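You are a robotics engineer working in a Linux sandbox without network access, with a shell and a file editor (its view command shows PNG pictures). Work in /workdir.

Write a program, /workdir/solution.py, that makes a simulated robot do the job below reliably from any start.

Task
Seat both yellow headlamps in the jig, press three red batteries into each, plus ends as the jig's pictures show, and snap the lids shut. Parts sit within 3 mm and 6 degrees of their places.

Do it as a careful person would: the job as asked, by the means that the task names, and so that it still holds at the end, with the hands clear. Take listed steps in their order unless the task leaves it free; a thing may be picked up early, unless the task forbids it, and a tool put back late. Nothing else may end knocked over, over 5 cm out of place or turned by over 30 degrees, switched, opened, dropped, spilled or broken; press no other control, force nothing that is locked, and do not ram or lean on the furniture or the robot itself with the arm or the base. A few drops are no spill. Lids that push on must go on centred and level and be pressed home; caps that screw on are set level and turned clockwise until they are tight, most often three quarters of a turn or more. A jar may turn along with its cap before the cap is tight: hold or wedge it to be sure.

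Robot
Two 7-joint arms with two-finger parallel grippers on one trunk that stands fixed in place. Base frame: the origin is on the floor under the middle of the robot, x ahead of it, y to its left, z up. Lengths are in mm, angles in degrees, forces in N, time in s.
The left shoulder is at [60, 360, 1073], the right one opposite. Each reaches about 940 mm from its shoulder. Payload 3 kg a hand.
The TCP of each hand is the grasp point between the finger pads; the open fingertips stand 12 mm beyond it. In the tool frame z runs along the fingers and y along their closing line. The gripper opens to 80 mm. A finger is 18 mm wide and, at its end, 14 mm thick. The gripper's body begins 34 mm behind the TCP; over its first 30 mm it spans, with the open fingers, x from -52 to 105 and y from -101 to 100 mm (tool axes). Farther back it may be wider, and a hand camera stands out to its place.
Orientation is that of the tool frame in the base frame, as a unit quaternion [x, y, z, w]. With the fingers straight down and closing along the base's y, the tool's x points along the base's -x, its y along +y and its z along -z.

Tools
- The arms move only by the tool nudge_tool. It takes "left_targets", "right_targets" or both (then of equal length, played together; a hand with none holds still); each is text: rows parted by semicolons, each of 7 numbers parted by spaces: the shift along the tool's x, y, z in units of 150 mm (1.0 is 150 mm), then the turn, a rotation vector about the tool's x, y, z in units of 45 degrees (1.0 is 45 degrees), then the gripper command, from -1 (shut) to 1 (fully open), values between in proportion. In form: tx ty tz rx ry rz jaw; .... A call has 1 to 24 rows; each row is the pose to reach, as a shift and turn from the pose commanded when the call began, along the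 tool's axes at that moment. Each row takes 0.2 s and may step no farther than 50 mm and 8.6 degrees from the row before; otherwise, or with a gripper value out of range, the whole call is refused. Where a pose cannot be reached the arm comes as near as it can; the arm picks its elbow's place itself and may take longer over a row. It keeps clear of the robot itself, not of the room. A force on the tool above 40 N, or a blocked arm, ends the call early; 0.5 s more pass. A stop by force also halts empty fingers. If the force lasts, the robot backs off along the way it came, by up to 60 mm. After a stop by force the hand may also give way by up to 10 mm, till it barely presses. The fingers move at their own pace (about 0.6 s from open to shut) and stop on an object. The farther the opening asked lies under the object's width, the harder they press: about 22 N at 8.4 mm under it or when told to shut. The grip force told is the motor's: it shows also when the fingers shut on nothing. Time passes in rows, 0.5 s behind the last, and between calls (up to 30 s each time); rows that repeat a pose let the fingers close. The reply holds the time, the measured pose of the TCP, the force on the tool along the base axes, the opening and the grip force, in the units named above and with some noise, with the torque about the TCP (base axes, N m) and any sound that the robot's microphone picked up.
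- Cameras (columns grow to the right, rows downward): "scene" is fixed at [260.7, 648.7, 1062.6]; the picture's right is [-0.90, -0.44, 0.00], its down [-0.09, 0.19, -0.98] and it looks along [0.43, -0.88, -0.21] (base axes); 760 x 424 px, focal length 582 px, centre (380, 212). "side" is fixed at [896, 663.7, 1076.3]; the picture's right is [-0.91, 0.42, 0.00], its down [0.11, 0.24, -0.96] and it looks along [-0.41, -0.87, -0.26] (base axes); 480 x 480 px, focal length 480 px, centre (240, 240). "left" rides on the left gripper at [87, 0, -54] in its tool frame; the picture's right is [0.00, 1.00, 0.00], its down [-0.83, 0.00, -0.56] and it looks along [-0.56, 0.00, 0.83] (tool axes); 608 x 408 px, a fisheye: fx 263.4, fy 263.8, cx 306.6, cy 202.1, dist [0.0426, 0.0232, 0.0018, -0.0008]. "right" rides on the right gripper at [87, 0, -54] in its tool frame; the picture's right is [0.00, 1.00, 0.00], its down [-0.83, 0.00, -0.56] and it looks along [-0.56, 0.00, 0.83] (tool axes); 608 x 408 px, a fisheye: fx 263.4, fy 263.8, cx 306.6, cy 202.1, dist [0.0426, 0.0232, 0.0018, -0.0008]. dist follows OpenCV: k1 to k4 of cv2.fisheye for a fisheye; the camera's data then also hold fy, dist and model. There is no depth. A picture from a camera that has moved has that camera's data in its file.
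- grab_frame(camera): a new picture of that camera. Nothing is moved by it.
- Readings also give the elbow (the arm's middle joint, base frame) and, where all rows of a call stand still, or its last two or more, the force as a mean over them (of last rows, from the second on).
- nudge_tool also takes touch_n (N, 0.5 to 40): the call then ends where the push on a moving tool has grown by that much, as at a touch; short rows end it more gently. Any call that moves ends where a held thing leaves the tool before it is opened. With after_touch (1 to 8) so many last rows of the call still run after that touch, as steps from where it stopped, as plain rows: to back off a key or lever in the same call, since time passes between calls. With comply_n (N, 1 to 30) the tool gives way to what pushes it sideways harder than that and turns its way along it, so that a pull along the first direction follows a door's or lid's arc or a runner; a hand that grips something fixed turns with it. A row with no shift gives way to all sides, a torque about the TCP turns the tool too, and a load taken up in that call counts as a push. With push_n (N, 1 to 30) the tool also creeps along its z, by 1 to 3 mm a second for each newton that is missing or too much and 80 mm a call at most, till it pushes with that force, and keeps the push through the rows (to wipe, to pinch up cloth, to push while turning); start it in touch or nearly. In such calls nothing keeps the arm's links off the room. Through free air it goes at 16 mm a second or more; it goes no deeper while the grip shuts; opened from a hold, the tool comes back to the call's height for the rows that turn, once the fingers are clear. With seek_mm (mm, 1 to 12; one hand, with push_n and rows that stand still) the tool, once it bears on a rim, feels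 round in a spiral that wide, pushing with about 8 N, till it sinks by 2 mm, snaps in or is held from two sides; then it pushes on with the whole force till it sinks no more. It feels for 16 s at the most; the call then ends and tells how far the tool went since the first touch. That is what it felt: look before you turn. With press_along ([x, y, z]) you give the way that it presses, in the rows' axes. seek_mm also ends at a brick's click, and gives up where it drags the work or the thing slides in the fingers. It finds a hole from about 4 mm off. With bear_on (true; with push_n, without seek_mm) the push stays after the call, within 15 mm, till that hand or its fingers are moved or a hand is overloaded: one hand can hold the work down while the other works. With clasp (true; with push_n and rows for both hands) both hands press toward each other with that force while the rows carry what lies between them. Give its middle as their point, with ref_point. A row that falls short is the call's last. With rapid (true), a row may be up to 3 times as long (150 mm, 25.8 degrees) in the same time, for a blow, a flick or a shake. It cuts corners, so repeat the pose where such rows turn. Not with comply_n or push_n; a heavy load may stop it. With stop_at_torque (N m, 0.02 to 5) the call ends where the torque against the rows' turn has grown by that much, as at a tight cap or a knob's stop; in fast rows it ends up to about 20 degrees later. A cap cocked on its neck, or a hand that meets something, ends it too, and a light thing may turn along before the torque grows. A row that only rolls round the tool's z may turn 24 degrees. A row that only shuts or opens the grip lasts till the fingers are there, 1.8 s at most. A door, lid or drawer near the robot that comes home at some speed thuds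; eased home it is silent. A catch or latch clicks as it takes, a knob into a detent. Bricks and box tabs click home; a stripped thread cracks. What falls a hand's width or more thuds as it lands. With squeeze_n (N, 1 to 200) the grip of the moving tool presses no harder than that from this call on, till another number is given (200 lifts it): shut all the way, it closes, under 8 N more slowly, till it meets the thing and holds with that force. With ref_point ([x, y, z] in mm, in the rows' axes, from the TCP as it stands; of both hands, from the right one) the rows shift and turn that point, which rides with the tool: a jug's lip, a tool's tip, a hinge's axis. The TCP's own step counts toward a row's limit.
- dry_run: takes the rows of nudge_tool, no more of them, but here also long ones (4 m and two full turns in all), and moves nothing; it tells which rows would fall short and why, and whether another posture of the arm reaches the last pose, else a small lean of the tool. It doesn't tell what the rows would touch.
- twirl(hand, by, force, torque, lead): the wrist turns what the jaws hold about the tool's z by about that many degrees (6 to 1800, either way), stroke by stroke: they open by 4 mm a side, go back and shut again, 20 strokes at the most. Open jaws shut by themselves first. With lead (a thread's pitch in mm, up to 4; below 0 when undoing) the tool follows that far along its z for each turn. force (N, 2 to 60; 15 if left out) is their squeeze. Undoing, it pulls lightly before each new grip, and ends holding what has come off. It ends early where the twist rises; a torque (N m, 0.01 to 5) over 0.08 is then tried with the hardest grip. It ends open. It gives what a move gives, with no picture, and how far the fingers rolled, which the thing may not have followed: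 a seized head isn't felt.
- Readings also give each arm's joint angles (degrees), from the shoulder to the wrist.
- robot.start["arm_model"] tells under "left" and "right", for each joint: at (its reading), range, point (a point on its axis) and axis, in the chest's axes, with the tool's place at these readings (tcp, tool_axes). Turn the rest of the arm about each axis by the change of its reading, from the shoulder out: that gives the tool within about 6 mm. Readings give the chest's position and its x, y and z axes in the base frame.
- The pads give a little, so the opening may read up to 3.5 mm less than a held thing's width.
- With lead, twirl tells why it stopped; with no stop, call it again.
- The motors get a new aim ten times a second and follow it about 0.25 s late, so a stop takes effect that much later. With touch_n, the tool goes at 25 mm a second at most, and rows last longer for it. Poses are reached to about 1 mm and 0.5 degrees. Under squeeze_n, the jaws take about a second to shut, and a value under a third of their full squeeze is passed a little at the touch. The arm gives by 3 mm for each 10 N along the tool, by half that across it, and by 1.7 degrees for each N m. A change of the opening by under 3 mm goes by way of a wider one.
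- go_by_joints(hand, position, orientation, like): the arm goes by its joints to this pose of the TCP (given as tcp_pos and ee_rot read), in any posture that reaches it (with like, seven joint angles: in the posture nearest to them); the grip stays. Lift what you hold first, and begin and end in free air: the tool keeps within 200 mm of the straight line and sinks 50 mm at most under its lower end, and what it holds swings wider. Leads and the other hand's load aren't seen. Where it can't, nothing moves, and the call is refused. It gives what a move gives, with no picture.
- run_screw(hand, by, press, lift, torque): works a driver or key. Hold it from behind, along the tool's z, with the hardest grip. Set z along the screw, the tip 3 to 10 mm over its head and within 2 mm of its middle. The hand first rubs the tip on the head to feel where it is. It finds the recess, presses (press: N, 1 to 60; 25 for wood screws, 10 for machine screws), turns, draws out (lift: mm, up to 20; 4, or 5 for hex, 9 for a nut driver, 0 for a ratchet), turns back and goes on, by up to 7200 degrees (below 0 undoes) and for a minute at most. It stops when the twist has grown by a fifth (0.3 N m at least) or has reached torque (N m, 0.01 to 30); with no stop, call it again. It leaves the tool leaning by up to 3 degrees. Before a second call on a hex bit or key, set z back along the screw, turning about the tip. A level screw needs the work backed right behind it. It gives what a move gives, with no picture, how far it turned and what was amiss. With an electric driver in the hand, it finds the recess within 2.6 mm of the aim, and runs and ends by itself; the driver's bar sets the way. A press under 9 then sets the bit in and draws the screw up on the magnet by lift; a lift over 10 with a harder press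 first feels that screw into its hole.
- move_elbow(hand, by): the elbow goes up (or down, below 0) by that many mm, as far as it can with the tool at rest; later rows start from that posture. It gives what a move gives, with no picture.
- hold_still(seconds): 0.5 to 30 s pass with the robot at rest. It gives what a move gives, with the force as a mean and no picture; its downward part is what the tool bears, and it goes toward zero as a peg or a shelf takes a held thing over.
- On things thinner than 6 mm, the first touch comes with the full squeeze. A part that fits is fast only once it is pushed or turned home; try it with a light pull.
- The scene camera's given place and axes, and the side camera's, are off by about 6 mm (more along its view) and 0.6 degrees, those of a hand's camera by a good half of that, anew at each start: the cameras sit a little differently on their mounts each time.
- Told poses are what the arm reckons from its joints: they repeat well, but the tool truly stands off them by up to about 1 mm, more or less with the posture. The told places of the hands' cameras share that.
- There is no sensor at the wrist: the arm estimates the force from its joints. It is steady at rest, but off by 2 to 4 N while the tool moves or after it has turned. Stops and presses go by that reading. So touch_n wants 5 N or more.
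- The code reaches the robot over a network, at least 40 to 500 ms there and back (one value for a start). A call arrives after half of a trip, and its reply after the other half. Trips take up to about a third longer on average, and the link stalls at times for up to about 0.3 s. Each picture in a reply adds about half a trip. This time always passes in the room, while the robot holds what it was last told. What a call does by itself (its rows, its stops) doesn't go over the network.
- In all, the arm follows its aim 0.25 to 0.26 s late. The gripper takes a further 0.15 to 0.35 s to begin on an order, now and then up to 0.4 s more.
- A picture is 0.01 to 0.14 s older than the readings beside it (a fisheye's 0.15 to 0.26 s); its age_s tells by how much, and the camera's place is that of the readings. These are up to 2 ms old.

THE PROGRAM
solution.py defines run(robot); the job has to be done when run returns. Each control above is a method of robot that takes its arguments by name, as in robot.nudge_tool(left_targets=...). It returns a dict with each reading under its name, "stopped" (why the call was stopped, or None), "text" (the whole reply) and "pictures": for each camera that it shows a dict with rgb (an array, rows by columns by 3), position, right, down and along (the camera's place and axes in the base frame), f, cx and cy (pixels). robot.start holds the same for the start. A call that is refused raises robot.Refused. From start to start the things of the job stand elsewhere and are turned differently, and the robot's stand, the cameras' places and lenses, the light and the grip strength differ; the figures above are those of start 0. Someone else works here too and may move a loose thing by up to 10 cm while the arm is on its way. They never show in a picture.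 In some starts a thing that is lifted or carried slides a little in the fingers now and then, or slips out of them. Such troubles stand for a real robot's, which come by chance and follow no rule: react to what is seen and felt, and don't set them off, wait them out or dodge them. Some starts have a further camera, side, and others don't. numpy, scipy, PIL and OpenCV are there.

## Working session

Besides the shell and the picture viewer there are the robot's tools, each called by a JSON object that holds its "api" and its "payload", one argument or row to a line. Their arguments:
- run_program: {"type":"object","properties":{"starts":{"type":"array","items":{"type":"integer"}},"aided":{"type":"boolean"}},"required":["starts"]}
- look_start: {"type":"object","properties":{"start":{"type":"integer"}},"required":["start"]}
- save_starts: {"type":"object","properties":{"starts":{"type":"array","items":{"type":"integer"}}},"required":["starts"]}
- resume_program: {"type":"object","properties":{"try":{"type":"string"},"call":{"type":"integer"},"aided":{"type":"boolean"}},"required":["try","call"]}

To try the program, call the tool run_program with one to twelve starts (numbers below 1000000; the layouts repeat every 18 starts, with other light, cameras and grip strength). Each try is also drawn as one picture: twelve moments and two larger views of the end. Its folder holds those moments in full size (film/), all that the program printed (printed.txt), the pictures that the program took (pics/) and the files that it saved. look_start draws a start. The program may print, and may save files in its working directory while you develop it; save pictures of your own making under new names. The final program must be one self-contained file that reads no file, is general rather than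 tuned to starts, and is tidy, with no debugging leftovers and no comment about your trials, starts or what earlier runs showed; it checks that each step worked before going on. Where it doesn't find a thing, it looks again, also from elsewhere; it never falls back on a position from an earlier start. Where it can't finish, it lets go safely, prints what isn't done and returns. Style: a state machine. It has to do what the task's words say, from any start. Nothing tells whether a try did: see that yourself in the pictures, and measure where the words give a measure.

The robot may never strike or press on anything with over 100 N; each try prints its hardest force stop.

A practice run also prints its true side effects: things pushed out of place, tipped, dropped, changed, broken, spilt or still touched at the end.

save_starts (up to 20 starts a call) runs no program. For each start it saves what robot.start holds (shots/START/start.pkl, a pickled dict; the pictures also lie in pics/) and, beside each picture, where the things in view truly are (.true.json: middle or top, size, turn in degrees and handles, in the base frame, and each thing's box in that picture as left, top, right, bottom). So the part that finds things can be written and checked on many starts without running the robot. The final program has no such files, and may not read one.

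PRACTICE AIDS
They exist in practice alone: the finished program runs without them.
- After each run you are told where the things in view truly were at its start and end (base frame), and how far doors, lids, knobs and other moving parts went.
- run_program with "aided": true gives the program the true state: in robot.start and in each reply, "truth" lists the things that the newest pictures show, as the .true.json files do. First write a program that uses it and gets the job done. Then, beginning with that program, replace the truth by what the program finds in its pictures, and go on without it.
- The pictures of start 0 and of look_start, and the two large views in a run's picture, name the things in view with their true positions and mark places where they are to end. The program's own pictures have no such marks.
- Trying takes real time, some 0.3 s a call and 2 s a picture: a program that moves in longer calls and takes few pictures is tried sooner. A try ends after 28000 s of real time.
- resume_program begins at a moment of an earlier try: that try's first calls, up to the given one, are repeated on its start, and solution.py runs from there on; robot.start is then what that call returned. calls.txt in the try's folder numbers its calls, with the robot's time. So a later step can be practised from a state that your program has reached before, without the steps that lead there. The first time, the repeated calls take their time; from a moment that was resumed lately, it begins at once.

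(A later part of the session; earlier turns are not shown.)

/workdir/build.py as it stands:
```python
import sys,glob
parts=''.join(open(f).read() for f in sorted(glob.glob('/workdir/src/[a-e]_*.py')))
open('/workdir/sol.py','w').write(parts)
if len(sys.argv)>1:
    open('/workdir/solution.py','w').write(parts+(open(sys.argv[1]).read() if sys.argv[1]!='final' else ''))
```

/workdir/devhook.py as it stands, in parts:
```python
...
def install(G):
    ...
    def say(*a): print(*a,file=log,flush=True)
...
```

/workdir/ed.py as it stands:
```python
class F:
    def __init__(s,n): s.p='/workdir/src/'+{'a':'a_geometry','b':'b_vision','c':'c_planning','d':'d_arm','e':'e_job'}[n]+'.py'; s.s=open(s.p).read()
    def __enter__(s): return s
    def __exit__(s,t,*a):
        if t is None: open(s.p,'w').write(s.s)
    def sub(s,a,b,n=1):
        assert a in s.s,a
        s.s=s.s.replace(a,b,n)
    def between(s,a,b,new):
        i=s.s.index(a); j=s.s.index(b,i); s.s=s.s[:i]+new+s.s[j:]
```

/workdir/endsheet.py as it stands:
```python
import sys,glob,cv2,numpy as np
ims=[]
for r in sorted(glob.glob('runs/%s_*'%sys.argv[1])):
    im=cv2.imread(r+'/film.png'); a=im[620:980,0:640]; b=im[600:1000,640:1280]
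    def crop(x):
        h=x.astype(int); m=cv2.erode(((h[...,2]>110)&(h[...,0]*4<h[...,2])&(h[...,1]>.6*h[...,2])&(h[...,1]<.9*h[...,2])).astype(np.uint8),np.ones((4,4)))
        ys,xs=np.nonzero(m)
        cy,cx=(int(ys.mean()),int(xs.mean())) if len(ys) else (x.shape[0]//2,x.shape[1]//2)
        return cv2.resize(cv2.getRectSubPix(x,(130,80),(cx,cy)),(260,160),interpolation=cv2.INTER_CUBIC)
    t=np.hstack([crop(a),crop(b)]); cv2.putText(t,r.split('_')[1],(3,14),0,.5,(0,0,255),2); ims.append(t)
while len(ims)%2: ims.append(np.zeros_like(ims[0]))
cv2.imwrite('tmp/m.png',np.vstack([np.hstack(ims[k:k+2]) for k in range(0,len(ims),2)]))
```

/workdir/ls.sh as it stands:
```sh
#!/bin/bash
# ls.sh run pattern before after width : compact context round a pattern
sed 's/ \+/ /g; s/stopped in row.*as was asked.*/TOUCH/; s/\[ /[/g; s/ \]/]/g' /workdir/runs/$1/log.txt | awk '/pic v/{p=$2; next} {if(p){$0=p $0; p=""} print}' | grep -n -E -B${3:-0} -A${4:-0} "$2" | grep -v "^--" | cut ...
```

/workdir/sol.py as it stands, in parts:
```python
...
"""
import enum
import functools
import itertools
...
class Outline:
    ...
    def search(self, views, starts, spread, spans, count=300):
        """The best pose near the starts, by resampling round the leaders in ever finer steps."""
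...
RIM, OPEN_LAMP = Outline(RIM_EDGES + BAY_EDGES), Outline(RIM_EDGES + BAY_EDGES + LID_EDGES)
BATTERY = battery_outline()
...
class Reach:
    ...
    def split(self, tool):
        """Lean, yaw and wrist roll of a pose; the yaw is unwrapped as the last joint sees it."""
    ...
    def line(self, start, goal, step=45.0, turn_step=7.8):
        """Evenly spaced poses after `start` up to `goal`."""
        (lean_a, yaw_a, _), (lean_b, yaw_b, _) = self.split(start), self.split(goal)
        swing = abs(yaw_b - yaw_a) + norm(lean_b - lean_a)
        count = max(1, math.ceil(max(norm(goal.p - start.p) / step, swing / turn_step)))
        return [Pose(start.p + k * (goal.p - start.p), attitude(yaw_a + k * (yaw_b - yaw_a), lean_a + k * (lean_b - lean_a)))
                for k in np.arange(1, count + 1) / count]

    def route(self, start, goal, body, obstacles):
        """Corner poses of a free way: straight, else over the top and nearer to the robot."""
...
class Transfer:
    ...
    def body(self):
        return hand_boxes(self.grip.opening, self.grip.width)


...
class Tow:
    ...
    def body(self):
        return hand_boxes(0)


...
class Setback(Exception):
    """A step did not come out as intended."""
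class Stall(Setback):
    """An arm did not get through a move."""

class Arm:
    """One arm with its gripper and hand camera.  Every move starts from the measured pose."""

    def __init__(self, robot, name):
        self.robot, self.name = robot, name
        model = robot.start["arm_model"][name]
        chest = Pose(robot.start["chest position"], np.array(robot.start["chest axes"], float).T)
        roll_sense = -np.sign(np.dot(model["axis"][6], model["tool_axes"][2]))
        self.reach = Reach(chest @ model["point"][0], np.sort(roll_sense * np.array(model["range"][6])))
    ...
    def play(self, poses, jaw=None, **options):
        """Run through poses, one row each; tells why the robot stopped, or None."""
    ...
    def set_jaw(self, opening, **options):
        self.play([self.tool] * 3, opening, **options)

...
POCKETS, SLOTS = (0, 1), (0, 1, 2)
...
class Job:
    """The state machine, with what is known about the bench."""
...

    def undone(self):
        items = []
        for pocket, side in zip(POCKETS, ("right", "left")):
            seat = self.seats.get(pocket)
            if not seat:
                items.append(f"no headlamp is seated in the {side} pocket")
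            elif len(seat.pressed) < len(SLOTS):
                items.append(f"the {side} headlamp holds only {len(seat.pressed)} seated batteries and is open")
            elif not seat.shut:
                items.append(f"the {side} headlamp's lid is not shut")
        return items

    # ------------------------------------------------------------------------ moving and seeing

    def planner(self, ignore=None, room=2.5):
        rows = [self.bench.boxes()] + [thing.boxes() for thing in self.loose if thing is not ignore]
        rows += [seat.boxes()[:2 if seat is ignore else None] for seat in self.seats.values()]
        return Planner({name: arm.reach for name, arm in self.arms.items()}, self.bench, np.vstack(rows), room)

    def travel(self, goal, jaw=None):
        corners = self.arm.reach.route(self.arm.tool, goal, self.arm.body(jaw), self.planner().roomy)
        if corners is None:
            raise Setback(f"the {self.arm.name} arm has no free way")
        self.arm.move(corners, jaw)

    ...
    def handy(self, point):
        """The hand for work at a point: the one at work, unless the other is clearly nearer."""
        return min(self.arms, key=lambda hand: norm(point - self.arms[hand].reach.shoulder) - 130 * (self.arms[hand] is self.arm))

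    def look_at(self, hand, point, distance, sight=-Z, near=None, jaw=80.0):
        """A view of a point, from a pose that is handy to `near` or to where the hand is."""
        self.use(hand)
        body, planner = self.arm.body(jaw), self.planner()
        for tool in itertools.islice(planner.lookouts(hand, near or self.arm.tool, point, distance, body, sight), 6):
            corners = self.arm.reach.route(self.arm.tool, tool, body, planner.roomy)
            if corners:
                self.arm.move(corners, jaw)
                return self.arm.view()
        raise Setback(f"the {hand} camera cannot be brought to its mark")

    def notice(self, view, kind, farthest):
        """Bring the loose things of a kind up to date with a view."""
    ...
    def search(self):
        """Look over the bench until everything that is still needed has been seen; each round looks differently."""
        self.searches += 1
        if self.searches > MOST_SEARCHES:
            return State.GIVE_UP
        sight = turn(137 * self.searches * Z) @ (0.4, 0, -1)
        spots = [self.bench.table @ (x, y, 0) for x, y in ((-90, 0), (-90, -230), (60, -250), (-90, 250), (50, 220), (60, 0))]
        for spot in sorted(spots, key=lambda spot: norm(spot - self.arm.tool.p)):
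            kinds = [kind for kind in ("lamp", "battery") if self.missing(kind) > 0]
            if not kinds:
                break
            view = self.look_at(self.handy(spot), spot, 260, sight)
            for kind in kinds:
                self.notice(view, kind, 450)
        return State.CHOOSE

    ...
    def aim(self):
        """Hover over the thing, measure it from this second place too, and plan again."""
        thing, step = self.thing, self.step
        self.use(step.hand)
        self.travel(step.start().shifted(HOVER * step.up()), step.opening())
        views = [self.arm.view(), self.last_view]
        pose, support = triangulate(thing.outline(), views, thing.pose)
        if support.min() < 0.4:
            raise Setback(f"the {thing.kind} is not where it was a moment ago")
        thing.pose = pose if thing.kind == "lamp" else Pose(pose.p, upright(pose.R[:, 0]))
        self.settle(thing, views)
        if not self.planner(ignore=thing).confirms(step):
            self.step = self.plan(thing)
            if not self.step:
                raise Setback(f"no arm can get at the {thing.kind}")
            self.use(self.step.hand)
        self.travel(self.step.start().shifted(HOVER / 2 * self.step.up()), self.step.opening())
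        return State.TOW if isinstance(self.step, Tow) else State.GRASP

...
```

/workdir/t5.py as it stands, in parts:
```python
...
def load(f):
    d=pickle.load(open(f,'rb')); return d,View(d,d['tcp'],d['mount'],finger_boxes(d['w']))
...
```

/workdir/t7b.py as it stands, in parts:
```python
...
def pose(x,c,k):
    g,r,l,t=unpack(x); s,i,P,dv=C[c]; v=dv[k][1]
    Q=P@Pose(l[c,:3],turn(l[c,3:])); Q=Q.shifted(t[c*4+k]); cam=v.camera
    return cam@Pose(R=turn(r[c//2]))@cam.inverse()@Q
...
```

{"api": "run_program", "payload": {
  "starts": [14,15,16,53,18,38],
  "aided": true
}}

```text
start 14: the program ran to its end; ended at 609 s after 315 calls; force stops 0; side effects: none; picture: runs/024_start14/film.png
truly, at the start (base frame, mm): winter headlamp middle [666.0, 240.0, 761.0], turned -83.0 degrees; lithium battery middle [901.0, -181.0, 745.0], turned 136.0 degrees; lithium battery middle [647.0, -1.0, 745.0], turned 47.0 degrees; lithium battery middle [834.0, 242.0, 756.0], turned -167.0 degrees; winter headlamp middle [646.0, 94.0, 756.0], turned 136.0 degrees; lithium battery middle [790.0, -184.0, 756.0], turned 17.0 degrees; lithium battery middle [843.0, -18.0, 756.0], turned 105.0 degrees; lithium battery middle [688.0, -89.0, 756.0], turned -98.0 degrees; battery contact spring middle [667.0, 217.0, 768.0], slid to -0.0 (shut 0.0, open 3.0); winter headlamp lid middle [626.0, 234.0, 752.0], turned to 179.9 degrees (shut 0.0, open 180.0); winter headlamp lid middle [673.0, 124.0, 769.0], turned to 179.9 degrees (shut 0.0, open 180.0); headlamp button middle [632.0, 79.0, 752.0], slid to -0.0 (shut 0.0, open 2.0); lamp jig middle [768.0, 70.0, 762.0], turned -90.0 degrees; lamp kit board middle [775.0, 50.0, 751.0], turned -90.0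 degrees
truly, at the end (base frame, mm): winter headlamp middle [786.0, 21.0, 777.0], turned 90.0 degrees; lithium battery middle [797.0, 21.0, 782.0], turned 90.0 degrees; lithium battery middle [798.0, 120.0, 782.0], turned 90.0 degrees; lithium battery middle [773.0, 120.0, 782.0], turned 90.0 degrees; winter headlamp middle [786.0, 119.0, 777.0], turned 90.0 degrees; lithium battery middle [773.0, 21.0, 782.0], turned 90.0 degrees; lithium battery middle [785.0, 118.0, 782.0], turned -90.0 degrees; lithium battery middle [785.0, 20.0, 782.0], turned -90.0 degrees; door middle [150.0, -622.0, 999.0], turned to 0.0 degrees (shut 0.0, open 100.0)
truly, parts that move: battery contact spring slides from 0 (shut) to 3 (open) mm: -0 at the start, -0 to 1.6 on the way, 1.4 at the end; winter headlamp lid turns from 0 (shut) to 180 (open) degrees: 179.9 at the start, 179.8 to 179.9 on the way, 179.8 at the end; winter headlamp lid turns from 0 (shut) to 180 (open) degrees: 179.9 at the start, 179.9 to 179.9 on the way, 179.9 at the end; headlamp button slides from 0 (shut) to 2 (open) mm: -0 at the start, -0 to -0 on the way, -0 at the end; door turns from 0 (shut) to 100 (open) degrees: 0 at the start, 0 to 0 on the way, 0 at the end; winter headlamp lid turns from 0 (shut) to 180 (open) degrees: 179.9 at the start, -0 to 180 on the way, -0 at the end; winter headlamp lid turns from 0 (shut) to 180 (open) degrees: 180 at the start, 180 to 180 on the way, 180 at the end; winter headlamp lid turns from 0 (shut) to 180 (open) degrees: 180 at the start, 180 to 180 on the way, 180 at the end
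A battery is moved to a handier spot.
A headlamp is seated.
A headlamp is seated.
A battery is pressed in.
A battery is pressed in.
A battery is moved to a handier spot.
Setback in PRESS_BATTERY: the battery stands 8 mm proud of its slot
A battery is pressed in.
A battery is pressed in.
A battery is moved to a handier spot.
A battery is pressed in.
Setback in GRASP: the jaws closed to 0 mm on the battery
A battery is moved to a handier spot.
A battery is pressed in.
A lid is snapped shut.
A lid is snapped shut.
Both headlamps are loaded and shut.

start 15: the program ran to its end; ended at 493 s after 260 calls; force stops 0; side effects: none; picture: runs/024_start15/film.png
truly, at the start (base frame, mm): winter headlamp middle [601.0, 137.0, 757.0], turned 63.0 degrees; lithium battery middle [684.0, -322.0, 756.0], turned -171.0 degrees; lithium battery middle [575.0, -247.0, 745.0], turned 177.0 degrees; lithium battery middle [589.0, -36.0, 745.0], turned 93.0 degrees; winter headlamp middle [796.0, 138.0, 761.0], turned 13.0 degrees; lithium battery middle [578.0, -119.0, 745.0], turned 71.0 degrees; lithium battery middle [627.0, -94.0, 756.0], turned -133.0 degrees; lithium battery middle [637.0, -311.0, 756.0], turned -104.0 degrees; winter headlamp lid middle [635.0, 118.0, 773.0], turned to 180.0 degrees (shut 0.0, open 180.0); headlamp button middle [583.0, 147.0, 750.0], slid to -0.0 (shut 0.0, open 2.0); battery contact spring middle [771.0, 144.0, 768.0], slid to -0.0 (shut 0.0, open 3.0); battery contact spring middle [776.0, 121.0, 768.0], slid to -0.0 (shut 0.0, open 3.0); headlamp button middle [791.0, 159.0, 760.0], slid to -0.0 (shut 0.0, open 2.0); lamp jig middle [718.0, -80.0, 762.0], turned -90.0 degrees; lamp kit board middle [725.0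, -100.0, 751.0], turned -90.0 degrees; winter headlamp lid middle [805.0, 98.0, 768.0], turned to 180.0 degrees (shut 0.0, open 180.0)
truly, at the end (base frame, mm): winter headlamp middle [736.0, -130.0, 777.0], turned 90.0 degrees; lithium battery middle [724.0, -28.0, 782.0], turned 90.0 degrees; lithium battery middle [735.0, -30.0, 782.0], turned -90.0 degrees; lithium battery middle [747.0, -129.0, 782.0], turned 90.0 degrees; winter headlamp middle [736.0, -29.0, 777.0], turned 90.0 degrees; lithium battery middle [724.0, -129.0, 782.0], turned 90.0 degrees; lithium battery middle [736.0, -131.0, 782.0], turned -90.0 degrees; lithium battery middle [748.0, -28.0, 782.0], turned 90.0 degrees; headlamp button middle [714.0, -130.0, 776.0], slid to -0.0 (shut 0.0, open 2.0); winter headlamp lid middle [735.0, -130.0, 792.0], turned to -0.0 degrees (shut 0.0, open 180.0); battery contact spring middle [736.0, -105.0, 784.0], slid to 1.4 (shut 0.0, open 3.0)
truly, parts that move: winter headlamp lid turns from 0 (shut) to 180 (open) degrees: 180 at the start, 180 to 180 on the way, 180 at the end; headlamp button slides from 0 (shut) to 2 (open) mm: -0 at the start, -0 to -0 on the way, -0 at the end; battery contact spring slides from 0 (shut) to 3 (open) mm: -0 at the start, -0 to 1.6 on the way, 1.4 at the end; winter headlamp lid turns from 0 (shut) to 180 (open) degrees: 180 at the start, 180 to 180 on the way, 180 at the end; winter headlamp lid turns from 0 (shut) to 180 (open) degrees: 180 at the start, -0 to 180 on the way, -0 at the end; winter headlamp lid turns from 0 (shut) to 180 (open) degrees: 180 at the start, 180 to 180 on the way, 180 at the end; winter headlamp lid turns from 0 (shut) to 180 (open) degrees: 180 at the start, 180 to 180 on the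 way, 180 at the end; winter headlamp lid turns from 0 (shut) to 180 (open) degrees: 180 at the start, 180 to 180 on the way, 180 at the end
Drawing a lamp clear of its neighbours.
A headlamp is seated.
A headlamp is seated.
A battery is pressed in.
A battery is pressed in.
A battery is pressed in.
A battery is pressed in.
A battery is moved to a handier spot.
A battery is pressed in.
A battery is pressed in.
A lid is snapped shut.
A lid is snapped shut.
Both headlamps are loaded and shut.

start 16: the program ran to its end; ended at 573 s after 291 calls; force stops 0; side effects: none; picture: runs/024_start16/film.png
truly, at the start (base frame, mm): winter headlamp middle [605.0, 198.0, 758.0], turned -38.0 degrees; lithium battery middle [753.0, -260.0, 752.0], turned -67.0 degrees; lithium battery middle [601.0, -48.0, 745.0], turned 105.0 degrees; lithium battery middle [603.0, -145.0, 745.0], turned 110.0 degrees; winter headlamp middle [761.0, 188.0, 761.0], turned 90.0 degrees; lithium battery middle [849.0, -237.0, 745.0], turned -106.0 degrees; lithium battery middle [599.0, -207.0, 751.0], turned -16.0 degrees; lithium battery middle [824.0, -291.0, 745.0], turned -4.0 degrees; winter headlamp lid middle [579.0, 165.0, 758.0], turned to 180.0 degrees (shut 0.0, open 180.0); headlamp button middle [618.0, 215.0, 759.0], slid to -0.0 (shut 0.0, open 2.0); headlamp button middle [740.0, 188.0, 760.0], slid to -0.0 (shut 0.0, open 2.0); battery contact spring middle [749.0, 165.0, 768.0], slid to -0.0 (shut 0.0, open 3.0); battery contact spring middle [773.0, 165.0, 768.0], slid to -0.0 (shut 0.0, open 3.0); winter headlamp lid middle [802.0, 188.0, 768.0], turned to 180.0 degrees (shut 0.0, open 180.0); lamp jig middle [718.0, 20.0, 762.0], turned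 -90.0 degrees; lamp kit board middle [725.0, 0.0, 751.0], turned -90.0 degrees
truly, at the end (base frame, mm): winter headlamp middle [736.0, 71.0, 777.0], turned 90.0 degrees; lithium battery middle [736.0, 70.0, 782.0], turned -90.0 degrees; lithium battery middle [736.0, -29.0, 782.0], turned -90.0 degrees; lithium battery middle [724.0, -28.0, 782.0], turned 90.0 degrees; winter headlamp middle [736.0, -28.0, 777.0], turned 90.0 degrees; lithium battery middle [724.0, 72.0, 782.0], turned 90.0 degrees; lithium battery middle [748.0, -28.0, 782.0], turned 90.0 degrees; lithium battery middle [748.0, 72.0, 782.0], turned 90.0 degrees
truly, parts that move: winter headlamp lid turns from 0 (shut) to 180 (open) degrees: 180 at the start, 180 to 180 on the way, 180 at the end; headlamp button slides from 0 (shut) to 2 (open) mm: -0 at the start, -0 to -0 on the way, -0 at the end; battery contact spring slides from 0 (shut) to 3 (open) mm: -0 at the start, -0 to 1.6 on the way, 1.4 at the end; winter headlamp lid turns from 0 (shut) to 180 (open) degrees: 180 at the start, 180 to 180 on the way, 180 at the end; winter headlamp lid turns from 0 (shut) to 180 (open) degrees: 180 at the start, -0 to 180 on the way, -0 at the end; winter headlamp lid turns from 0 (shut) to 180 (open) degrees: 180 at the start, 180 to 180 on the way, 180 at the end; winter headlamp lid turns from 0 (shut) to 180 (open) degrees: 180 at the start, 180 to 180 on the way, 180 at the end; winter headlamp lid turns from 0 (shut) to 180 (open) degrees: 180 at the start, 32.8 to 180 on the way, 32.8 at the end
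A headlamp is seated.
A headlamp is seated.
A battery is pressed in.
Drawing a battery clear of its neighbours.
A battery is pressed in.
A battery is moved to a handier spot.
A battery is pressed in.
A battery is moved to a handier spot.
A battery is pressed in.
A battery is pressed in.
A battery is pressed in.
A lid is snapped shut.
A lid is snapped shut.
Both headlamps are loaded and shut.

start 53: the program ran to its end; ended at 613 s after 313 calls; force stops 0; side effects: none; picture: runs/024_start53/film.png
truly, at the start (base frame, mm): winter headlamp middle [707.0, 187.0, 761.0], turned -67.0 degrees; lithium battery middle [732.0, -274.0, 745.0], turned 108.0 degrees; lithium battery middle [565.0, -16.0, 745.0], turned -59.0 degrees; lithium battery middle [596.0, -260.0, 745.0], turned -49.0 degrees; winter headlamp middle [561.0, 104.0, 750.0], turned 83.0 degrees; lithium battery middle [840.0, -247.0, 745.0], turned 60.0 degrees; lithium battery middle [563.0, -86.0, 745.0], turned -90.0 degrees; lithium battery middle [811.0, 98.0, 756.0], turned 78.0 degrees; winter headlamp lid middle [669.0, 171.0, 768.0], turned to 180.0 degrees (shut 0.0, open 180.0); battery contact spring middle [563.0, 127.0, 757.0], slid to -0.0 (shut 0.0, open 3.0); headlamp button middle [540.0, 107.0, 749.0], slid to -0.0 (shut 0.0, open 2.0); winter headlamp lid middle [602.0, 99.0, 757.0], turned to 180.0 degrees (shut 0.0, open 180.0); headlamp button middle [727.0, 195.0, 760.0], slid to -0.0 (shut 0.0, open 2.0); lamp jig middle [718.0, 20.0, 762.0], turned -90.0 degrees; lamp kit board middle [725.0, 0.0, 751.0], turned -90.0 degrees; headlamp leaflet middle [944.0, 29.0, 873.0], turned -89.0 degrees
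truly, at the end (base frame, mm): winter headlamp middle [736.0, -29.0, 777.0], turned 90.0 degrees; lithium battery middle [724.0, 71.0, 782.0], turned 90.0 degrees; lithium battery middle [747.0, -28.0, 782.0], turned 90.0 degrees; lithium battery middle [747.0, 71.0, 783.0], turned 90.0 degrees; winter headlamp middle [736.0, 71.0, 777.0], turned 90.0 degrees; lithium battery middle [723.0, -28.0, 782.0], turned 90.0 degrees; lithium battery middle [736.0, 70.0, 782.0], turned -90.0 degrees; lithium battery middle [736.0, -30.0, 782.0], turned -90.0 degrees
truly, parts that move: winter headlamp lid turns from 0 (shut) to 180 (open) degrees: 180 at the start, 180 to 180 on the way, 180 at the end; battery contact spring slides from 0 (shut) to 3 (open) mm: -0 at the start, -0 to 1.6 on the way, 1.4 at the end; headlamp button slides from 0 (shut) to 2 (open) mm: -0 at the start, -0 to -0 on the way, -0 at the end; winter headlamp lid turns from 0 (shut) to 180 (open) degrees: 180 at the start, 180 to 180 on the way, 180 at the end; winter headlamp lid turns from 0 (shut) to 180 (open) degrees: 180 at the start, -0 to 180 on the way, -0 at the end; winter headlamp lid turns from 0 (shut) to 180 (open) degrees: 180 at the start, 180 to 180 on the way, 180 at the end; winter headlamp lid turns from 0 (shut) to 180 (open) degrees: 180 at the start, 180 to 180 on the way, 180 at the end; winter headlamp lid turns from 0 (shut) to 180 (open) degrees: 180 at the start, 180 to 180 on the way, 180 at the end
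A battery is moved to a handier spot.
Setback in AIM: the lamp is not where it was a moment ago
A headlamp is seated.
A headlamp is seated.
A battery is pressed in.
Drawing a battery clear of its neighbours.
A battery is moved to a handier spot.
A battery is pressed in.
A battery is pressed in.
A battery is pressed in.
A battery is moved to a handier spot.
A battery is pressed in.
A battery is pressed in.
A lid is snapped shut.
A lid is snapped shut.
Both headlamps are loaded and shut.

start 18: the program ran to its end; ended at 562 s after 269 calls; force stops 0; side effects: none; picture: runs/024_start18/film.png
truly, at the start (base frame, mm): winter headlamp middle [568.0, 119.0, 750.0], turned 82.0 degrees; lithium battery middle [723.0, -392.0, 745.0], turned -98.0 degrees; lithium battery middle [568.0, -316.0, 745.0], turned 91.0 degrees; lithium battery middle [814.0, -192.0, 756.0], turned 16.0 degrees; winter headlamp middle [783.0, 120.0, 761.0], turned -159.0 degrees; lithium battery middle [581.0, -92.0, 745.0], turned 155.0 degrees; lithium battery middle [871.0, -311.0, 745.0], turned 83.0 degrees; lithium battery middle [650.0, -260.0, 756.0], turned -170.0 degrees; battery contact spring middle [576.0, 95.0, 757.0], slid to -0.0 (shut 0.0, open 3.0); winter headlamp lid middle [608.0, 113.0, 757.0], turned to 180.0 degrees (shut 0.0, open 180.0); headlamp button middle [546.0, 122.0, 749.0], slid to -0.0 (shut 0.0, open 2.0); winter headlamp lid middle [768.0, 158.0, 768.0], turned to 180.0 degrees (shut 0.0, open 180.0); lamp jig middle [718.0, -80.0, 762.0], turned -90.0 degrees; lamp kit board middle [725.0, -100.0, 751.0], turned -90.0 degrees
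truly, at the end (base frame, mm): winter headlamp middle [735.0, -131.0, 777.0], turned 90.0 degrees; lithium battery middle [747.0, -30.0, 782.0], turned 90.0 degrees; lithium battery middle [723.0, -29.0, 782.0], turned 90.0 degrees; lithium battery middle [736.0, -31.0, 782.0], turned -90.0 degrees; winter headlamp middle [736.0, -30.0, 777.0], turned 90.0 degrees; lithium battery middle [747.0, -130.0, 782.0], turned 90.0 degrees; lithium battery middle [724.0, -130.0, 782.0], turned 90.0 degrees; headlamp button middle [714.0, -131.0, 776.0], slid to -0.0 (shut 0.0, open 2.0); winter headlamp lid middle [735.0, -131.0, 792.0], turned to -0.0 degrees (shut 0.0, open 180.0)
truly, parts that move: battery contact spring slides from 0 (shut) to 3 (open) mm: -0 at the start, -0 to 1.6 on the way, 1.4 at the end; winter headlamp lid turns from 0 (shut) to 180 (open) degrees: 180 at the start, 180 to 180 on the way, 180 at the end; headlamp button slides from 0 (shut) to 2 (open) mm: -0 at the start, -0 to -0 on the way, -0 at the end; winter headlamp lid turns from 0 (shut) to 180 (open) degrees: 180 at the start, 180 to 180 on the way, 180 at the end; winter headlamp lid turns from 0 (shut) to 180 (open) degrees: 180 at the start, -0 to 180 on the way, -0 at the end; winter headlamp lid turns from 0 (shut) to 180 (open) degrees: 180 at the start, 180 to 180 on the way, 180 at the end; winter headlamp lid turns from 0 (shut) to 180 (open) degrees: 180 at the start, 180 to 180 on the way, 180 at the end; winter headlamp lid turns from 0 (shut) to 180 (open) degrees: 180 at the start, 180 to 180 on the way, 180 at the end
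A battery is moved to a handier spot.
A headlamp is seated.
A headlamp is seated.
A battery is moved to a handier spot.
A battery is pressed in.
A battery is pressed in.
A battery is pressed in.
A battery is pressed in.
A battery is pressed in.
A battery is pressed in.
A lid is snapped shut.
A lid is snapped shut.
Both headlamps are loaded and shut.

start 38: the program ran to its end; ended at 667 s after 297 calls; force stops 0; side effects: none; picture: runs/024_start38/film.png
truly, at the start (base frame, mm): winter headlamp middle [804.0, 209.0, 759.0], turned 142.0 degrees; lithium battery middle [756.0, -260.0, 756.0], turned -105.0 degrees; lithium battery middle [914.0, -275.0, 745.0], turned -92.0 degrees; lithium battery middle [624.0, -29.0, 745.0], turned -95.0 degrees; winter headlamp middle [682.0, 224.0, 756.0], turned 164.0 degrees; lithium battery middle [652.0, -155.0, 745.0], turned -105.0 degrees; lithium battery middle [857.0, -1.0, 756.0], turned -93.0 degrees; lithium battery middle [799.0, -323.0, 745.0], turned 143.0 degrees; headlamp button middle [676.0, 204.0, 761.0], slid to -0.0 (shut 0.0, open 2.0); winter headlamp lid middle [694.0, 263.0, 750.0], turned to 179.7 degrees (shut 0.0, open 180.0)
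truly, at the end (base frame, mm): winter headlamp middle [786.0, 21.0, 777.0], turned 90.0 degrees; lithium battery middle [773.0, -78.0, 782.0], turned 90.0 degrees; lithium battery middle [774.0, 22.0, 783.0], turned 90.0 degrees; lithium battery middle [785.0, -80.0, 782.0], turned -90.0 degrees; winter headlamp middle [785.0, -79.0, 777.0], turned 90.0 degrees; lithium battery middle [797.0, -78.0, 782.0], turned 89.0 degrees; lithium battery middle [785.0, 21.0, 782.0], turned -90.0 degrees; lithium battery middle [798.0, 22.0, 782.0], turned 90.0 degrees
truly, parts that move: headlamp button slides from 0 (shut) to 2 (open) mm: -0 at the start, -0 to -0 on the way, -0 at the end; winter headlamp lid turns from 0 (shut) to 180 (open) degrees: 179.7 at the start, -0 to 180 on the way, 25.6 at the end; winter headlamp lid turns from 0 (shut) to 180 (open) degrees: 180 at the start, 180 to 180 on the way, 180 at the end; winter headlamp lid turns from 0 (shut) to 180 (open) degrees: 179.7 at the start, 179.7 to 179.7 on the way, 179.7 at the end; battery contact spring slides from 0 (shut) to 3 (open) mm: -0 at the start, -0 to 1.6 on the way, 1.4 at the end; winter headlamp lid turns from 0 (shut) to 180 (open) degrees: 180 at the start, 180 to 180 on the way, 180 at the end; winter headlamp lid turns from 0 (shut) to 180 (open) degrees: 180 at the start, 180 to 180 on the way, 180 at the end; winter headlamp lid turns from 0 (shut) to 180 (open) degrees: 180 at the start, 180 to 180 on the way, 180 at the end
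Setback in SEARCH: the left camera cannot be brought to its mark
A battery is moved to a handier spot.
A headlamp is seated.
A headlamp is seated.
A battery is pressed in.
A battery is pressed in.
A battery is pressed in.
A battery is pressed in.
Drawing a battery clear of its neighbours.
A battery is pressed in.
A battery is moved to a handier spot.
A battery is pressed in.
A lid is snapped shut.
A lid is snapped shut.
Both headlamps are loaded and shut.
```

```bash
cd /workdir; python endsheet.py 024; for r in runs/024_*; do echo $r $(grep -E "^ +lid " $r/log.txt | tail -1 | cut -c1-150); grep MOVED $r/log.txt; done; ./ls.sh 024_start14 "!!" 7 0 170;  ./ls.sh 024_start53 "!!" 5 0 170; python - <<'E'
import glob,pickle
for r in sorted(glob.glob('/workdir/runs/02[34]_*')):
    out={}
    for f in sorted(glob.glob(r+'/v*.pkl'))[-12:]:
        for t in pickle.load(open(f,'rb'))['truth']:
            if t['name']=='lithium battery': out[(round(t['centre'][0]/12-.33),round(t['centre'][1]/50-.4))]=tuple(t['foot_top_z'])
    print(r[-8:],sorted(set(out.values())))
E
```

```text
runs/024_start14 lid 0.0 [([785.0, 21.0, 792.0], -0.0), ([785.0, 119.0, 792.0], -0.0)]
runs/024_start15 lid 0.0 [([735.0, -130.0, 792.0], -0.0), ([735.0, -29.0, 792.0], -0.0)]
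runs/024_start16 lid 0.0 [([735.0, 71.0, 792.0], -0.0), ([735.0, -28.0, 792.0], -0.0)]
runs/024_start18 lid 0.0 [([735.0, -131.0, 792.0], -0.0), ([735.0, -30.0, 792.0], -0.0)]
runs/024_start38 lid 0.0 [([785.0, -79.0, 792.0], -0.0), ([785.0, 21.0, 792.0], -0.0)]
     MOVED lamp jig [768. -30. 762.]
runs/024_start53 lid 0.0 [([735.0, 71.0, 792.0], -0.0), ([735.0, -29.0, 792.0], -0.0)]
228- plus 0.52
229-choose@138 [('b', 902, -182, 745, 0), ('b', 790, -185, 756, 0), ('b', 689, -89, 756, 0)]
230-press_battery 
231- #139 t=270 l [803. 111.1 830.1] yaw 0 lean 12 f [0.8 0.4 0.] w 0.0 e281 
232- #140 t=272 l [802.1 111.7 815.6] yaw 0 lean 12 f [1.3 0.9 1.] w 0.0 e281 
233- #141 t=274 l [803.4 111.6 809.4] yaw -0 lean 12 f [-0.6 -0.7 -0.9] w 0.0 e281 TOUCH
234- #142 t=276 l [802.9 111. 850.1] yaw -0 lean 12 f [-1.1 -0.9 -0.7] w 0.0 e283 
235: !! Setback('the battery stands 8 mm proud of its slot')
391-aim 
392- #217 t=411 r [896.1 -180.1 788.2] yaw 174 lean 25 f [1.4 -0.6 -0.2] w 41.6 e-310 
393-v053 tri [901.7 -180.9 745.9] -> [901.7 -180.9 746.4] yaw 137 tilt 2 [95. 85.] TRUE [901.0, -181.0, 745.0] y136.0 t60
394- #219 t=412 r [896.5 -180.7 772.4] yaw 175 lean 25 f [-0.2 1.2 1.1] w 41.6 e-309 
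395-grasp 
396- #220 t=414 r [896.8 -180. 756.4] yaw 175 lean 25 f [1.8 -1.2 -1.9] w 41.6 e-307 
397- #221 t=416 r [899.2 -179.6 764.8] yaw 175 lean 26 f [1. -0.6 10.] w 0.0 e-307 
398: !! Setback('the jaws closed to 0 mm on the battery')
43- #42 t=92 l [627.5 94.2 904.1] yaw -8 lean 0 f [-2.5 0.2 -1.8] w 80.1 e262 
44-v014 plan left lamp open 80 (0,) cost 0.0 0.3s
45-aim 
46- #44 t=97 l [560.8 101.5 794.1] yaw -6 lean 0 f [-0.3 0.5 -0.5] w 80.1 e247 
47-v015 tri [560.4 101.9 762.3] -> [560.7 103.8 760.9] yaw -7 tilt 1 [85. 37.] TRUE [561.0, 104.0, 750.0] y83.0 t0
48: !! Setback('the lamp is not where it was a moment ago')
_start10 [(740.0, 750.0), (775.0, 789.0), (775.0, 790.0), (776.0, 788.0), (777.0, 787.0)]
_start11 [(740.0, 750.0), (775.0, 789.0), (776.0, 788.0), (777.0, 787.0)]
_start12 [(740.0, 750.0), (776.0, 789.0), (777.0, 787.0), (777.0, 788.0)]
_start13 [(740.0, 750.0), (775.0, 789.0), (777.0, 787.0)]
_start23 [(740.0, 750.0), (777.0, 787.0), (777.0, 788.0)]
_start27 [(740.0, 750.0), (775.0, 789.0), (777.0, 787.0)]
_start14 [(738.0, 752.0), (749.0, 763.0), (775.0, 789.0), (777.0, 787.0), (777.0, 788.0)]
_start15 [(751.0, 761.0), (777.0, 787.0), (777.0, 788.0)]
_start16 [(740.0, 750.0), (775.0, 789.0), (777.0, 787.0), (777.0, 788.0)]
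_start18 [(740.0, 750.0), (775.0, 789.0), (777.0, 787.0), (777.0, 788.0)]
_start38 [(740.0, 750.0), (751.0, 761.0), (775.0, 789.0), (775.0, 790.0), (776.0, 789.0), (777.0, 787.0)]
_start53 [(738.0, 752.0), (775.0, 790.0), (777.0, 787.0)]
```

View /workdir/tmp/m.png

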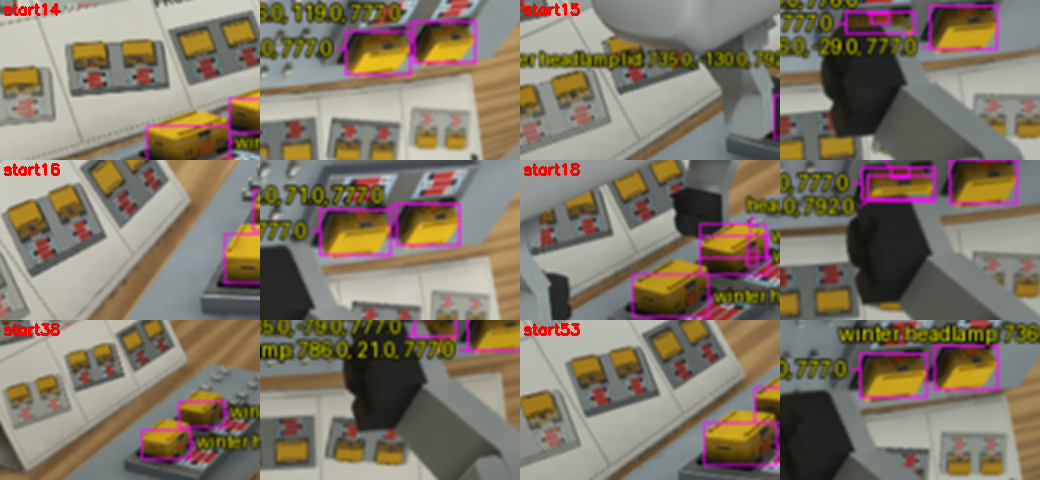

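```bash
cd /workdir && cat > slides.py <<'E'
import glob,re,sys,numpy as np
for r in sorted(sum((glob.glob('runs/%s_*'%a) for a in sys.argv[1:]),[])):
    st=''; out=[]; n=0
    for l in open(r+'/log.txt'):
        if l[0]!=' ': st=l.split()[0]
        m=re.search(r'track (BATTERY|OPEN_LAMP) \[.*?\] d \[(.*?)\] \[(.*?)\] sup (\S+)',l)
        if m and st=='carry':
            d=np.array(m[2].split(),float); a=np.array(m[3].split(),float); n+=1
            if np.abs(d).max()>2 or np.abs(a).max()>3 or float(m[4])<.55: out.append('%s %s %s %s'%(m[1][0],d,a,m[4]))
    if out: print(r[5:],n,out)
E
python slides.py 022 023 024; python - <<'E'
import pickle,glob,numpy as np
for f in sorted(glob.glob('/workdir/runs/022_start7/v*.pkl'))[:14]:
    d=pickle.load(open(f,'rb')); print(f[-7:-4],d['state'][:4],d['hand'][0],[t['centre'] for t in d['truth'] if t['name']=='lithium battery' and abs(t['centre'][1]+302)<20 and t['centre'][0]>800],end='; ')
print()
E
./ls.sh 024_start14 "!!" 16 0 150 | head -10; ./ls.sh 024_start14 "!!" 0 18 150 | head -19 | grep -E "track|plus|TOUCH"
```

```text
022_start7 8 ['O [ 0.4  0.  -1.7] [ 0.   3.8 -0.1] 0.63', 'O [-0.6 -0.1 -2. ] [-0.   3.2  0.3] 0.79']
023_start10 8 ['B [ 0.2 -1.  -2.3] [-0.  -0.8  0.6] 0.85']
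023_start27 8 ['B [ 0.   0.3 -3.1] [-0.  -0.2 -0. ] 0.55']
024_start14 8 ['O [ 0.2 -0.2  0.4] [-0.  -0.3  0.5] 0.43']
024_start16 8 ['B [-0.1 -0.8 -0.7] [-0.   5.4 -1.8] 0.65']
024_start38 8 ['B [ 0.1  1.  -2.3] [0.  0.4 0. ] 0.88']
024_start53 8 ['O [ 0.6 -0.1 -3.6] [-0.   4.6  0.3] 0.67', 'O [-2.1 -0.1 -0.6] [-0.   0.7  0.6] 0.69']
001 loca l [[825.0, -304.0, 756.0]]; 002 loca r [[825.0, -304.0, 756.0]]; 003 loca l [[825.0, -304.0, 756.0]]; 004 loca r [[825.0, -304.0, 756.0]]; 005 sear r [[825.0, -304.0, 756.0]]; 006 sear r [[825.0, -304.0, 756.0]]; 007 sear r [[825.0, -304.0, 756.0]]; 008 sear r [[825.0, -304.0, 756.0]]; 009 look r [[825.0, -304.0, 756.0]]; 010 look r [[825.0, -304.0, 756.0]]; 011 aim r [[825.0, -304.0, 756.0]]; 012 carr r [[825.0, -304.0, 756.0]]; 013 seat r [[868.0, -301.0, 745.0]]; 014 look r [[868.0, -301.0, 745.0]]; 
219-choose@136 [('b', 902, -182, 745, 0), ('b', 790, -185, 756, 0), ('b', 689, -89, 756, 0)]
220-inspect 
221- #137 t=267 l [832.6 148. 881.9] yaw 31 lean 0 f [-0.4 -0.5 0.3] w 52.5 e280 
222-v034 track RIM [785.8 119.3 788.7] d [1. -1.1 0.1] [0. -0. -0.4] sup 0.78 TRUE [785.0, 120.0, 777.0] y90.0 t0
223- track BATTERY [773.8 120.2 782.2] d [0.9 0.2 -1.9] [-0. 1.2 0.3] sup 1.00 TRUE [773.0, 121.0, 782.0] y90.0 t0
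224- plus 0.44
225- track BATTERY [785.5 118.7 782.3] d [0.6 -0.3 -1.8] [0. -1.3 -0.1] sup 0.75 TRUE [785.0, 120.0, 782.0] y-90.0 t30
226- plus 0.57
227- track BATTERY [799.1 119. 783.8] d [-0.3 -1.5 -0.3] [0. 10. 0.7] sup 0.90 TRUE [798.0, 119.0, 787.0] y89.0 t61
228- plus 0.52
240-v035 track JIG [769.1 69.8 767.6] d [-0.1 -0.1 -0.] [-0. -0. -0.] sup 1.00 TRUE [768.0, 70.0, 762.0] y-90.0 t0
244-v036 track RIM [786.1 119.1 788.9] d [0.1 -0.9 0.3] [-0. -0.1 -0.1] sup 0.65 TRUE [786.0, 120.0, 777.0] y90.0 t0
245- track BATTERY [773.9 119.7 783.2] d [0.7 0.4 -0.9] [-0. 2.8 0.5] sup 1.00 TRUE [773.0, 121.0, 782.0] y90.0 t0
246- plus 0.50
247- track BATTERY [785.9 118.6 782.4] d [0.5 -0.3 -1.7] [-0. -0.5 0.1] sup 0.75 TRUE [785.0, 119.0, 782.0] y-90.0 t30
248- plus 0.57
249- track BATTERY [799.4 120.9 783.4] d [1.8 -1.5 -0.7] [0. 8.6 0.6] sup 1.00 TRUE [798.0, 121.0, 786.0] y90.0 t61
250- plus 0.53
```

```bash
cd /workdir && cat > e3.py <<'E'
from ed import F
with F('e') as f:
    f.sub('''            view = self.look_at(self.handy(spot), spot, 260, sight)
            for kind in kinds:
                self.notice(view, kind, 450)
''','''            with contextlib.suppress(Blocked):
                view = self.look_at(self.handy(spot), spot, 260, sight)
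                for kind in kinds:
                    self.notice(view, kind, 450)
''')
    f.sub('raise Setback(f"the {self.arm.name} arm has no free way")','raise Blocked(f"the {self.arm.name} arm has no free way")')
    f.sub('raise Setback(f"the {hand} camera cannot','raise Blocked(f"the {hand} camera cannot')
    f.sub("if support.min() < 0.4:","if support.min() < 0.3 or support.max() < 0.5:")
    f.between("    def undone(self):","    # ------------------------------------------------------------------------ moving",'''    def undone(self):
        items = []
        for pocket, side in zip(POCKETS, ("right", "left")):
            seat = self.seats.get(pocket)
            if not seat:
                items.append(f"no headlamp is seated, loaded and shut in the {side} pocket")
            elif len(seat.pressed) < len(SLOTS):
                items.append(f"the {side} headlamp has only {len(seat.pressed)} of its 3 batteries and is open")
            elif not seat.shut:
                items.append(f"the {side} headlamp is loaded but its lid is not shut")
        return items

''')
with F('d') as f:
    f.sub('''class Arm:''','''class Blocked(Setback):
    """No free way leads to a pose."""


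class Arm:''')
with F('a') as f:
    f.sub("import enum\n","import contextlib\nimport enum\n")
E
python e3.py; cat > fault2.py <<'E'


# ---- dev hook: drops
import sys; sys.path.insert(0,'/workdir')
import devhook
devhook.install(globals())
_travel=Job.travel; _drops=dict(lamp=0,battery=0)
def _t(self,goal,jaw=None):
    arm=self.arm
    if arm.load and isinstance(self.step,Transfer):
        if not hasattr(self,'rng'): self.rng=np.random.default_rng(int(abs(self.bench.jig.p[0])*1000))
        k=self.step.thing.kind
        if _drops[k]<(2 if k=='lamp' else 3) and self.rng.random()<.55:
            _drops[k]+=1
            c=arm.reach.route(arm.tool,goal,arm.body(jaw),self.planner().roomy)
            way=[p for a,b in zip([arm.tool]+c,c) for p in arm.reach.line(a,b,20)]
            arm.play(way[:max(1,int(len(way)*self.rng.uniform(.2,1.05)))]); arm.set_jaw(self.step.grip.width+5); say('     DROP',k,arm.tool.p); arm.set_jaw(0)
            raise Stall('dropped')
    _travel(self,goal,jaw)
Job.travel=_t
E
python build.py fault2.py
```

```text
(no output)
```

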